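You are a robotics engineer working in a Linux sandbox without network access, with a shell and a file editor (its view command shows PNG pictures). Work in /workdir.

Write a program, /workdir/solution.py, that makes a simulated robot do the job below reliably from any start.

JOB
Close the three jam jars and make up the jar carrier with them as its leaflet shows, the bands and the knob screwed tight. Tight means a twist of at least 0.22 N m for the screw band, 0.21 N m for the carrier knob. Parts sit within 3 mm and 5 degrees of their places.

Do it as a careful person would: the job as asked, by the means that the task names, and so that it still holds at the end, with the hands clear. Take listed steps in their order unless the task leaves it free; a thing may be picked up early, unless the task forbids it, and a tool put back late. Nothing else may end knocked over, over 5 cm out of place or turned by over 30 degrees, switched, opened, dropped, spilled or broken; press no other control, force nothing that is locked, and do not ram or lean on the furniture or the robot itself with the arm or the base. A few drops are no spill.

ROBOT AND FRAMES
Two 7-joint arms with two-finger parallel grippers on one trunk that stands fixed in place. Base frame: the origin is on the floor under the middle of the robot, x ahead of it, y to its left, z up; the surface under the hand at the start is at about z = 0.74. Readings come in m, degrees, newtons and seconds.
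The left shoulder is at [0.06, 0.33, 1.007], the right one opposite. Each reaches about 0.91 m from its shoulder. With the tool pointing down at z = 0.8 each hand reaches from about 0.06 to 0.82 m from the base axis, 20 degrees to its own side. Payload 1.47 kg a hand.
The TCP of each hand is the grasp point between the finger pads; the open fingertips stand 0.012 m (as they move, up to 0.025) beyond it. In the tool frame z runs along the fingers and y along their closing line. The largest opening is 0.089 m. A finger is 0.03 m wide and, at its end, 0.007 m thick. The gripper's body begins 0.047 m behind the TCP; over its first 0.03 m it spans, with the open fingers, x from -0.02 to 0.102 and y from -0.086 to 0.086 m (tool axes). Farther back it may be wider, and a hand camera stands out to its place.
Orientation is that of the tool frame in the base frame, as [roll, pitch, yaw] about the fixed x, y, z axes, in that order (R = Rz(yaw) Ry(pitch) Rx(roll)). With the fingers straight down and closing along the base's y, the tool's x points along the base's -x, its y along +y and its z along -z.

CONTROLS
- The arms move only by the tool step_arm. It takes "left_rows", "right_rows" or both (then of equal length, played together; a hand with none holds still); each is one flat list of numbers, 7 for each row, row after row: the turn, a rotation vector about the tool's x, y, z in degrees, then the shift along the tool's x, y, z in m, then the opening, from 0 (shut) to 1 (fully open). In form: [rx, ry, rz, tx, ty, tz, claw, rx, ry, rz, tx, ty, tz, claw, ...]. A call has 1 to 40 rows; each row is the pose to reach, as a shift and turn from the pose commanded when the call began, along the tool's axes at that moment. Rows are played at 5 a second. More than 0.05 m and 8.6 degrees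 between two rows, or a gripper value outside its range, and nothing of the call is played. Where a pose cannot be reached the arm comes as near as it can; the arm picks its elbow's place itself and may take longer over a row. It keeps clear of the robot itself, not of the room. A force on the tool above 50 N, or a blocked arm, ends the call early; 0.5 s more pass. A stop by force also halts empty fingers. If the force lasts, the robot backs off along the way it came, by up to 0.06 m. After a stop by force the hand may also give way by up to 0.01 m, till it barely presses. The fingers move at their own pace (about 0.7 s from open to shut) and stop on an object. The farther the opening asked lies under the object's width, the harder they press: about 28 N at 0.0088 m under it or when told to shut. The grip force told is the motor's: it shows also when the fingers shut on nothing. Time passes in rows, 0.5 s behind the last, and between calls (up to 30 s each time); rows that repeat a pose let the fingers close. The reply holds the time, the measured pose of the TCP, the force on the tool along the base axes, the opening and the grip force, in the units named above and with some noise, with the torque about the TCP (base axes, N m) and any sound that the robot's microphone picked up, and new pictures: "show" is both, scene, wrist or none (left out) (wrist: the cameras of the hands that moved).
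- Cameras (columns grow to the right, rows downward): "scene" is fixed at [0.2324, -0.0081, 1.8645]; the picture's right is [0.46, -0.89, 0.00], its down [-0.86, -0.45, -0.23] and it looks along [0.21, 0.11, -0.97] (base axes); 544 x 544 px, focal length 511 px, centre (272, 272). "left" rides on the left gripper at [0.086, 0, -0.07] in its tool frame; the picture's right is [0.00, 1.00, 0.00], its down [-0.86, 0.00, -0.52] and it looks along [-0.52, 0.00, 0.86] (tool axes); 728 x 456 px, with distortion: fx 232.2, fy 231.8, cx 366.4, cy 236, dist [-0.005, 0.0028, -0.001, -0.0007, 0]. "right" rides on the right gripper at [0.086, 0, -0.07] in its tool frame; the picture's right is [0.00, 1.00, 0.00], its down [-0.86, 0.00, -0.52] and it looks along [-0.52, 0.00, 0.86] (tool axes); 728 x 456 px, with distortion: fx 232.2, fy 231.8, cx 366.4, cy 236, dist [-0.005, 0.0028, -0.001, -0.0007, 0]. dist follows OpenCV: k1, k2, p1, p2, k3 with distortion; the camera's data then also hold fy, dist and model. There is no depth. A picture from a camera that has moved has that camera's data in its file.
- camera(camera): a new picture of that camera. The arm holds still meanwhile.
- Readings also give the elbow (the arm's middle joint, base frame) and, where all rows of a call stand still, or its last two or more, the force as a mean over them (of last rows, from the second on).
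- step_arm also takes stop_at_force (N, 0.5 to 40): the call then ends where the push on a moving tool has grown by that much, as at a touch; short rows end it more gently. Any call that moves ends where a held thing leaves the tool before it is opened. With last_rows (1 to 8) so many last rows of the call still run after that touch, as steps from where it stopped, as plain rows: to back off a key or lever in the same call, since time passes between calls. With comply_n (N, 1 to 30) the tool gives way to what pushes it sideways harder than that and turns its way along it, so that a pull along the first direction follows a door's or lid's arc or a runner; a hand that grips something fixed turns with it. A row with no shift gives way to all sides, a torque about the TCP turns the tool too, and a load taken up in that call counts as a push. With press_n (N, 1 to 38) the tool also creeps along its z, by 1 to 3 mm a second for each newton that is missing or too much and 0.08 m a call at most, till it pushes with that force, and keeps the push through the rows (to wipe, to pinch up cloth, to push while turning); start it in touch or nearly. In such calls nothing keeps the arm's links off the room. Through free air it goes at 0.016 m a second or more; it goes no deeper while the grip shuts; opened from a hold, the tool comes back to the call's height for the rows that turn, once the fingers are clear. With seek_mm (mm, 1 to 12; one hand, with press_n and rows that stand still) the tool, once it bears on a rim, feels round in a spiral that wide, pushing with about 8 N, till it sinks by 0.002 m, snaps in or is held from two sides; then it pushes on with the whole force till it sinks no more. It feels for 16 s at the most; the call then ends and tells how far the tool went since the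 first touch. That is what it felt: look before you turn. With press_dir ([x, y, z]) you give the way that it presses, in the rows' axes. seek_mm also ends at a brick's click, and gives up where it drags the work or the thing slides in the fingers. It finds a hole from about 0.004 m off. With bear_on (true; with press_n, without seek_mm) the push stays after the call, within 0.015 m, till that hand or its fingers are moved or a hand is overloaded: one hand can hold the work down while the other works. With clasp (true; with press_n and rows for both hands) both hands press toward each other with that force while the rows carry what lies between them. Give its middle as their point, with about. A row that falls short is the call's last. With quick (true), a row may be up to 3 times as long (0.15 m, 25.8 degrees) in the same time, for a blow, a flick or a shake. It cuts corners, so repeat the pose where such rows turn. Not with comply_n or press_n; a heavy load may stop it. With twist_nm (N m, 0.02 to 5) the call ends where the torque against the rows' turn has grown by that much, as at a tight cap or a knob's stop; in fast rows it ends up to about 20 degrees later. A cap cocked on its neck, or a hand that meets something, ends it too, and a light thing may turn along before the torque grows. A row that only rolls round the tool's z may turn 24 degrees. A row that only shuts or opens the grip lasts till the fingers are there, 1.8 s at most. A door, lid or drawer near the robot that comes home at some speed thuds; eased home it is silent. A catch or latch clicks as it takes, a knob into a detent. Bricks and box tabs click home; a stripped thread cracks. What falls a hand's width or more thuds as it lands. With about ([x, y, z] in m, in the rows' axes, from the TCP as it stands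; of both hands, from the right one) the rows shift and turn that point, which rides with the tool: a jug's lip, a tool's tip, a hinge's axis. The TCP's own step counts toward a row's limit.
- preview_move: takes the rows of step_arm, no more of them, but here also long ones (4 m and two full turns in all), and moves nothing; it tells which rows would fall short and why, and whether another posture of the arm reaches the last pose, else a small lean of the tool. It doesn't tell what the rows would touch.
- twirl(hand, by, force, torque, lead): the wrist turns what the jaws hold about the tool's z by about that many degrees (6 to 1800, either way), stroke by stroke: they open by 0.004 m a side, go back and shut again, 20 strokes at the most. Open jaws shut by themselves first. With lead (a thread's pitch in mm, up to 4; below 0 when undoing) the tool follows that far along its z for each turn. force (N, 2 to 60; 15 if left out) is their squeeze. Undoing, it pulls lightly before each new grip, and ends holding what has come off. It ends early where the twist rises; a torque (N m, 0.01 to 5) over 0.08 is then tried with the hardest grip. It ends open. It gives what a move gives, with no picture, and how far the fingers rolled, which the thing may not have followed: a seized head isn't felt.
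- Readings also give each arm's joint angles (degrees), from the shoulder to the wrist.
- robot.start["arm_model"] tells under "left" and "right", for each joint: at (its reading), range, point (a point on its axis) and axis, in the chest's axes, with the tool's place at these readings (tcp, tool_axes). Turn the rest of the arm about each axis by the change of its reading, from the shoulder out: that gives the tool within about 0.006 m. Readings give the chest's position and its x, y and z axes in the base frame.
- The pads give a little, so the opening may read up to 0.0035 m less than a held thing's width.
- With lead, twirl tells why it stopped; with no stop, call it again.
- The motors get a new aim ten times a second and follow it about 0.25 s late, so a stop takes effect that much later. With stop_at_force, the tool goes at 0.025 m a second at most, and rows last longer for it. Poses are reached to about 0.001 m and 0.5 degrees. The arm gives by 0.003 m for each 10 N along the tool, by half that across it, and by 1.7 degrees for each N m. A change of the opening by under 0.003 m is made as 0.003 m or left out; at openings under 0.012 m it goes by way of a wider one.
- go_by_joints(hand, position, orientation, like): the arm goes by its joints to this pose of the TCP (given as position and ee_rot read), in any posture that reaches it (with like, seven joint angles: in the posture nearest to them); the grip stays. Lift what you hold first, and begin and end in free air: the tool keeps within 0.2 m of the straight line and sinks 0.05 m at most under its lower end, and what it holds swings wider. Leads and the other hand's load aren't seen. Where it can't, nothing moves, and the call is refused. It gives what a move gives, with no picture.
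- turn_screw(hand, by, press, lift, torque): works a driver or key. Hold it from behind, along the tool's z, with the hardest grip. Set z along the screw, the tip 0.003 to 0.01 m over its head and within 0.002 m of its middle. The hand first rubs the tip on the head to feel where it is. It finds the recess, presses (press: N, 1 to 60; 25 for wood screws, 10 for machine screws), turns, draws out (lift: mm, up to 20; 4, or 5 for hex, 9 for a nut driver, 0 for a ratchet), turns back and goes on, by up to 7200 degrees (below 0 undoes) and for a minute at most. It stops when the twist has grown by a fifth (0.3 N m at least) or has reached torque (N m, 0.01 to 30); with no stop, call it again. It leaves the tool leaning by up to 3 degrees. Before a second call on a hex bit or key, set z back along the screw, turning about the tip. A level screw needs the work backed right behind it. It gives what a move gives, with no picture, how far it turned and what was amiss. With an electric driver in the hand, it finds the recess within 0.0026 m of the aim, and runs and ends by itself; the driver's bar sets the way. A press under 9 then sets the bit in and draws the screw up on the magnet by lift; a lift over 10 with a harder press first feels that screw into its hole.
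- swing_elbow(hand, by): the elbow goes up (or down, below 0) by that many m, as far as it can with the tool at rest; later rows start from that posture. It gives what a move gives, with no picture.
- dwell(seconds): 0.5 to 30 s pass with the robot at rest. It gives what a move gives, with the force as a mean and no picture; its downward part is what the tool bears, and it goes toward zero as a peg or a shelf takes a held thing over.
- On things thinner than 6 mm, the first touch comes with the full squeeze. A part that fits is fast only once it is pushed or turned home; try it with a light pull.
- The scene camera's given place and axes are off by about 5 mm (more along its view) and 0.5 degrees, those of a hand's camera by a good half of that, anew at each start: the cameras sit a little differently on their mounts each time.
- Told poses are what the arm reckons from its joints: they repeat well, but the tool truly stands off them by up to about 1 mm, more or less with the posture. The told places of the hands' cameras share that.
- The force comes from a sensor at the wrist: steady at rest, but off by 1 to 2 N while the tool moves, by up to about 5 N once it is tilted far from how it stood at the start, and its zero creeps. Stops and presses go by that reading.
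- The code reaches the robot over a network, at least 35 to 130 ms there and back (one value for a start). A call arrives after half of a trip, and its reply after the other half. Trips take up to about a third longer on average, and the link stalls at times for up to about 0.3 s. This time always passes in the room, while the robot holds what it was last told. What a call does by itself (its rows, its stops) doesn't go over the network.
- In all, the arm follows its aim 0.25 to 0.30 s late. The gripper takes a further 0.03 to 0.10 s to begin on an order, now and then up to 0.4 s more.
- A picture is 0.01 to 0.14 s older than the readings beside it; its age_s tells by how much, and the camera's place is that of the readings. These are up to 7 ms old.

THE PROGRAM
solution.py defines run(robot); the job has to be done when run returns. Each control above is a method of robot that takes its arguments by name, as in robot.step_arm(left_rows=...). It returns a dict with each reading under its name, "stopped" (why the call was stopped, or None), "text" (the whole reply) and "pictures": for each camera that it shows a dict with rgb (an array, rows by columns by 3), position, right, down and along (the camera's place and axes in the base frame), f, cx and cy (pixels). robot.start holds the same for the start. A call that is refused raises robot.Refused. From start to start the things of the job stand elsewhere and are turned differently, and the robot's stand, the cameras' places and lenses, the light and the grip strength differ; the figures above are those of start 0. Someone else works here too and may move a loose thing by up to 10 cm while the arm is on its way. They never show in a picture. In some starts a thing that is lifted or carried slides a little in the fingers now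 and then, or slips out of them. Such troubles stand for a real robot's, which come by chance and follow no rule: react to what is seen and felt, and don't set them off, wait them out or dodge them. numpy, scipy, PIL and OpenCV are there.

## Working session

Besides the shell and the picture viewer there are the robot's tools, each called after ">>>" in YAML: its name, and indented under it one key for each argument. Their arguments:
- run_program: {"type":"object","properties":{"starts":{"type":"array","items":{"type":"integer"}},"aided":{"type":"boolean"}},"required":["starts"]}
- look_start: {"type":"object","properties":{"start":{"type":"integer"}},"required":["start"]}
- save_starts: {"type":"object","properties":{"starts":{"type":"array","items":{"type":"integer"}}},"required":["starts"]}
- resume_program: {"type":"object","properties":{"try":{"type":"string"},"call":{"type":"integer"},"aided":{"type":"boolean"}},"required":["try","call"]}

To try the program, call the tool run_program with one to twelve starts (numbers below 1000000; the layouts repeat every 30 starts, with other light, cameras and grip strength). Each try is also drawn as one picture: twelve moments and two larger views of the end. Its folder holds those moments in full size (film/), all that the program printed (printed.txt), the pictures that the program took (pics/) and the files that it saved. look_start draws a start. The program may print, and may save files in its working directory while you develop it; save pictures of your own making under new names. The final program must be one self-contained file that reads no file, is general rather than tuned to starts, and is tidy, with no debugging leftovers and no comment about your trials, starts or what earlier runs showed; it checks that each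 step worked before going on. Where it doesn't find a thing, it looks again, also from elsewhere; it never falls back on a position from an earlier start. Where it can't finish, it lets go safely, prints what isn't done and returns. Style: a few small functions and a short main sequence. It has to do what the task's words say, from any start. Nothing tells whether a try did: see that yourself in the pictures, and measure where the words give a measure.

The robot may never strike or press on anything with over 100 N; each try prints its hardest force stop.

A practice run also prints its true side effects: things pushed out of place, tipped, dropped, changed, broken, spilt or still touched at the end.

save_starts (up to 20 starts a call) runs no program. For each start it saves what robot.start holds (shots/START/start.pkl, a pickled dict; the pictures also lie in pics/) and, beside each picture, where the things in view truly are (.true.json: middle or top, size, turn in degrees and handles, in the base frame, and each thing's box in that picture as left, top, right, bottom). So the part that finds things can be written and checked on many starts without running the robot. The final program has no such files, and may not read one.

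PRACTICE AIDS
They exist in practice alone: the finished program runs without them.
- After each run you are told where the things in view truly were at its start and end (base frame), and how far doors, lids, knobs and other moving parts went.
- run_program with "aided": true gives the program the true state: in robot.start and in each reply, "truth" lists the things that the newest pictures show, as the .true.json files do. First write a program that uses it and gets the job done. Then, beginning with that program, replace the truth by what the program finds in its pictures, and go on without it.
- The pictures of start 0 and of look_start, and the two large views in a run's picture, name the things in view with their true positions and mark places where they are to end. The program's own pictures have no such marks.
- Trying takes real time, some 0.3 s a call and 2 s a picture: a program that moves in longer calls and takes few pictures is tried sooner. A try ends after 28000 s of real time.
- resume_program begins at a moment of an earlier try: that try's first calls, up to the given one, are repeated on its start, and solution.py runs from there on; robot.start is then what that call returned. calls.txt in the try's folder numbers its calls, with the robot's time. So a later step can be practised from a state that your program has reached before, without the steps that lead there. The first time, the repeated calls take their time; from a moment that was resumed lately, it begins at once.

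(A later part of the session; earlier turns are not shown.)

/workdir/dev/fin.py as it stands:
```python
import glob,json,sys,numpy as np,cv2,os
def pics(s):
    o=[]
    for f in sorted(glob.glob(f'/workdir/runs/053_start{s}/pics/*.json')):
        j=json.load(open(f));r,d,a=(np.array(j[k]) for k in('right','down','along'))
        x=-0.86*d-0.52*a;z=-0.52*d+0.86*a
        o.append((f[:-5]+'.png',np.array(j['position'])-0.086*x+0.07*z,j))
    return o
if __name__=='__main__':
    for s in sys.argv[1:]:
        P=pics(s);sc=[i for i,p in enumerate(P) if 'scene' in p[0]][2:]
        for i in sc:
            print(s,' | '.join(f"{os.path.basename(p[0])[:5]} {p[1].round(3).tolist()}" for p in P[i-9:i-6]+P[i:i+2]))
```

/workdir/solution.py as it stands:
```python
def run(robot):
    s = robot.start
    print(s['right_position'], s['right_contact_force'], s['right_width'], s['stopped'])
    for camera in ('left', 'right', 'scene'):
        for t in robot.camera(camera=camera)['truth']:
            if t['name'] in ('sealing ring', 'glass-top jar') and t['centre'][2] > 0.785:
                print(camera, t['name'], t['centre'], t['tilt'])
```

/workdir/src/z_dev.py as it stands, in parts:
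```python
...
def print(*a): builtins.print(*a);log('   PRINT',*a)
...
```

View /workdir/t.png

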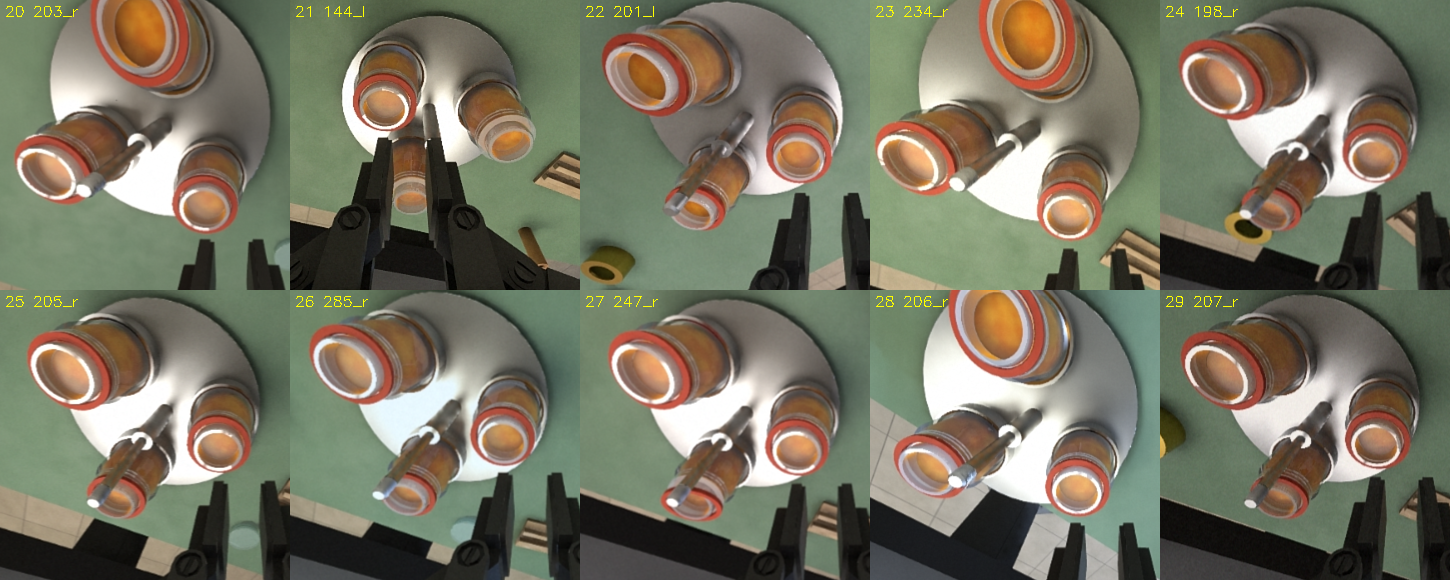

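>>> resume_program:
  try: "053_start23"
  call: 130
  aided: true

```text
start 23: the program ran to its end; ended at 275 s after 3 calls; force stops 0; side effects: jc ring2 is still touched; picture: runs/054_start23/film.png
truly, at the start (base frame, m): jar carrier middle [0.574, 0.034, 0.813], turned 98.0 degrees; glass-top jar middle [0.553, 0.219, 0.782], turned -134.0 degrees; sealing ring middle [0.495, -0.146, 0.756], turned -94.0 degrees; glass disc lid middle [0.58, -0.217, 0.746], turned -169.0 degrees; glass-top jar middle [0.454, 0.399, 0.782], turned -155.0 degrees; sealing ring middle [0.49, -0.228, 0.756], turned -94.0 degrees; glass disc lid middle [0.397, -0.177, 0.746], turned -123.0 degrees; glass-top jar middle [0.581, 0.36, 0.782], turned -77.0 degrees; sealing ring middle [0.484, -0.31, 0.756], turned -94.0 degrees; glass disc lid middle [0.357, -0.358, 0.746], turned -2.0 degrees; wooden sleeve middle [0.654, -0.115, 0.77], turned 18.0 degrees; screw band middle [0.42, 0.277, 0.753], turned -129.0 degrees; screw band middle [0.732, 0.244, 0.753], turned -117.0 degrees; screw band middle [0.727, 0.412, 0.753], turned 95.0 degrees; carrier knob middle [0.732, -0.01, 0.755], turned 81.0 degrees; ribbed drying board middle [0.49, -0.228, 0.747], turned -94.0 degrees
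truly, at the end (base frame, m): jar carrier middle [0.574, 0.034, 0.813], turned 98.0 degrees; glass-top jar middle [0.636, 0.042, 0.79], turned -114.0 degrees; sealing ring middle [0.494, -0.147, 0.756], turned -95.0 degrees; glass disc lid middle [0.58, -0.217, 0.746], turned -169.0 degrees; glass-top jar middle [0.552, -0.024, 0.79], turned 83.0 degrees; sealing ring middle [0.537, 0.083, 0.824], turned -94.0 degrees; glass disc lid middle [0.397, -0.177, 0.746], turned -123.0 degrees; glass-top jar middle [0.537, 0.083, 0.79], turned 53.0 degrees; sealing ring middle [0.488, -0.31, 0.766], turned -96.0 degrees; glass disc lid middle [0.357, -0.358, 0.746], turned -2.0 degrees; wooden sleeve middle [0.654, -0.115, 0.77], turned 18.0 degrees; screw band middle [0.42, 0.277, 0.753], turned -129.0 degrees; screw band middle [0.732, 0.244, 0.753], turned -117.0 degrees; screw band middle [0.727, 0.412, 0.753], turned 95.0 degrees; carrier knob middle [0.732, -0.01, 0.755], turned 81.0 degrees; ribbed drying board middle [0.487, -0.229, 0.747], turned -94.0 degrees
[0.4966, -0.3107, 0.7809] [0.8, -0.5, 3.1] 0.0 stopped in row 2 (right hand): the held thing left the tool; the commanded pose is now the measured one
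left glass-top jar [0.636, 0.042, 0.79] 0
left glass-top jar [0.552, -0.024, 0.79] 0
left sealing ring [0.537, 0.083, 0.824] 0
left glass-top jar [0.537, 0.083, 0.79] 0
right glass-top jar [0.636, 0.042, 0.79] 0
right glass-top jar [0.552, -0.024, 0.79] 0
right sealing ring [0.537, 0.083, 0.824] 0
right glass-top jar [0.537, 0.083, 0.79] 0
scene glass-top jar [0.636, 0.042, 0.79] 0
scene glass-top jar [0.552, -0.024, 0.79] 0
scene sealing ring [0.537, 0.083, 0.824] 0
scene glass-top jar [0.537, 0.083, 0.79] 0
```

>>> resume_program:
  try: "053_start27"
  call: 273
  aided: true

```text
start 27: the program ran to its end; ended at 610 s after 3 calls; force stops 0; side effects: none; picture: runs/055_start27/film.png
truly, at the start (base frame, m): jar carrier middle [0.474, -0.015, 0.813], turned -91.0 degrees; glass-top jar middle [0.555, 0.398, 0.782], turned 19.0 degrees; sealing ring middle [0.378, -0.196, 0.756], turned -85.0 degrees; glass disc lid middle [0.536, -0.277, 0.746], turned -148.0 degrees; glass-top jar middle [0.679, 0.138, 0.782], turned 32.0 degrees; sealing ring middle [0.385, -0.278, 0.756], turned -85.0 degrees; glass disc lid middle [0.691, -0.32, 0.746], turned 73.0 degrees; glass-top jar middle [0.343, 0.296, 0.782], turned 149.0 degrees; sealing ring middle [0.392, -0.36, 0.756], turned -85.0 degrees; glass disc lid middle [0.502, -0.387, 0.746], turned 6.0 degrees; wooden sleeve middle [0.618, -0.294, 0.77], turned -18.0 degrees; screw band middle [0.473, 0.307, 0.753], turned 11.0 degrees; screw band middle [0.44, 0.448, 0.753], turned -119.0 degrees; screw band middle [0.415, 0.192, 0.753], turned 14.0 degrees; carrier knob middle [0.628, -0.099, 0.755], turned -112.0 degrees; ribbed drying board middle [0.385, -0.278, 0.747],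 turned -85.0 degrees
truly, at the end (base frame, m): jar carrier middle [0.474, -0.015, 0.813], turned -91.0 degrees; glass-top jar middle [0.413, -0.015, 0.79], turned -160.0 degrees; sealing ring middle [0.508, 0.039, 0.824], turned -149.0 degrees; glass disc lid middle [0.413, -0.014, 0.832], turned -30.0 degrees; glass-top jar middle [0.507, 0.039, 0.79], turned 112.0 degrees; sealing ring middle [0.504, -0.069, 0.824], turned -155.0 degrees; glass disc lid middle [0.504, -0.07, 0.832], turned 53.0 degrees; glass-top jar middle [0.505, -0.07, 0.79], turned 99.0 degrees; sealing ring middle [0.413, -0.014, 0.824], turned -27.0 degrees; glass disc lid middle [0.508, 0.039, 0.832], turned 56.0 degrees; screw band middle [0.473, 0.307, 0.753], turned 11.0 degrees; screw band middle [0.44, 0.448, 0.753], turned -119.0 degrees; screw band middle [0.415, 0.192, 0.753], turned 14.0 degrees; carrier knob middle [0.628, -0.099, 0.755], turned -112.0 degrees; ribbed drying board middle [0.384, -0.278, 0.747], turned -85.0 degrees; jar carrier leaflet middle [0.839, -0.01, 0.873], turned -90.0 degrees
[0.5041, -0.0701, 0.9131] [0.4, -0.4, 0.8] 0.0583 None
left glass-top jar [0.413, -0.015, 0.79] 0
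left sealing ring [0.508, 0.039, 0.824] 0
left glass-top jar [0.507, 0.039, 0.79] 0
left sealing ring [0.504, -0.069, 0.824] 0
left glass-top jar [0.505, -0.07, 0.79] 0
left sealing ring [0.413, -0.014, 0.824] 0
right glass-top jar [0.413, -0.015, 0.79] 0
right sealing ring [0.508, 0.039, 0.824] 0
right glass-top jar [0.507, 0.039, 0.79] 0
right sealing ring [0.504, -0.069, 0.824] 0
right glass-top jar [0.505, -0.07, 0.79] 0
right sealing ring [0.413, -0.014, 0.824] 0
scene glass-top jar [0.413, -0.015, 0.79] 0
scene sealing ring [0.508, 0.039, 0.824] 0
scene glass-top jar [0.507, 0.039, 0.79] 0
scene sealing ring [0.504, -0.069, 0.824] 0
scene glass-top jar [0.505, -0.07, 0.79] 0
scene sealing ring [0.413, -0.014, 0.824] 0
```

```bash
cd /workdir && rm t.png && python - <<'E'
import sys;sys.path.insert(0,'dev')
from fin import *
P=[p for p in pics(21) if '/000_' not in p[0]];d=lambda p:np.hypot(*(p[1][:2]-(.547,.17)))
k=next(i for i,p in enumerate(P) if p[1][2]<0.768)
q=[p for p in P[:k] if d(p)<0.1 and p[1][2]<0.935][-1]
cv2.imwrite('t.png',cv2.resize(np.hstack([cv2.imread(q[0]),cv2.imread(P[-1][0])]),None,fx=0.75,fy=0.75))
E
```

```text
(no output)
```

View /workdir/t.png

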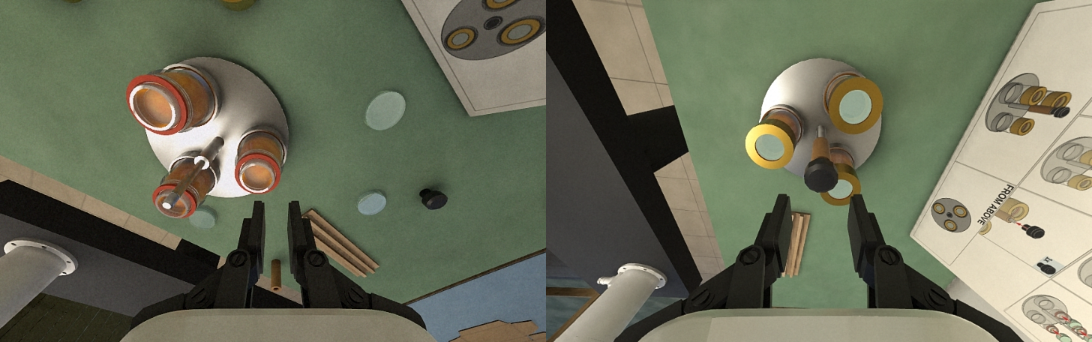

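```bash
cd /workdir && cp old/final_candidate.py solution.py && md5sum solution.py runs/053_start20/solution.py && python -c "import solution; print(callable(solution.run))" && tail -14 solution.py; rm -rf __pycache__
```

```text
0b4bb514bbfd31290a34120e5c79faca  solution.py
0b4bb514bbfd31290a34120e5c79faca  runs/053_start20/solution.py
True
        return ', '.join([*steps, *[f'{bands} x band to tighten'] * (bands > 0), 'the knob to tighten'])


def run(robot):
    job = Job(robot)
    try:
        job.make_up()
        print('The carrier is made up; the bands and the knob are tight.')
    except (Trouble, robot.Refused) as trouble:
        print(f'Stopping, as {trouble}. Not done: {job.undone()}.')
        job.empty_hands()
    for hand in job.hands:
        with suppress(Trouble, robot.Refused):
            hand.park()
```

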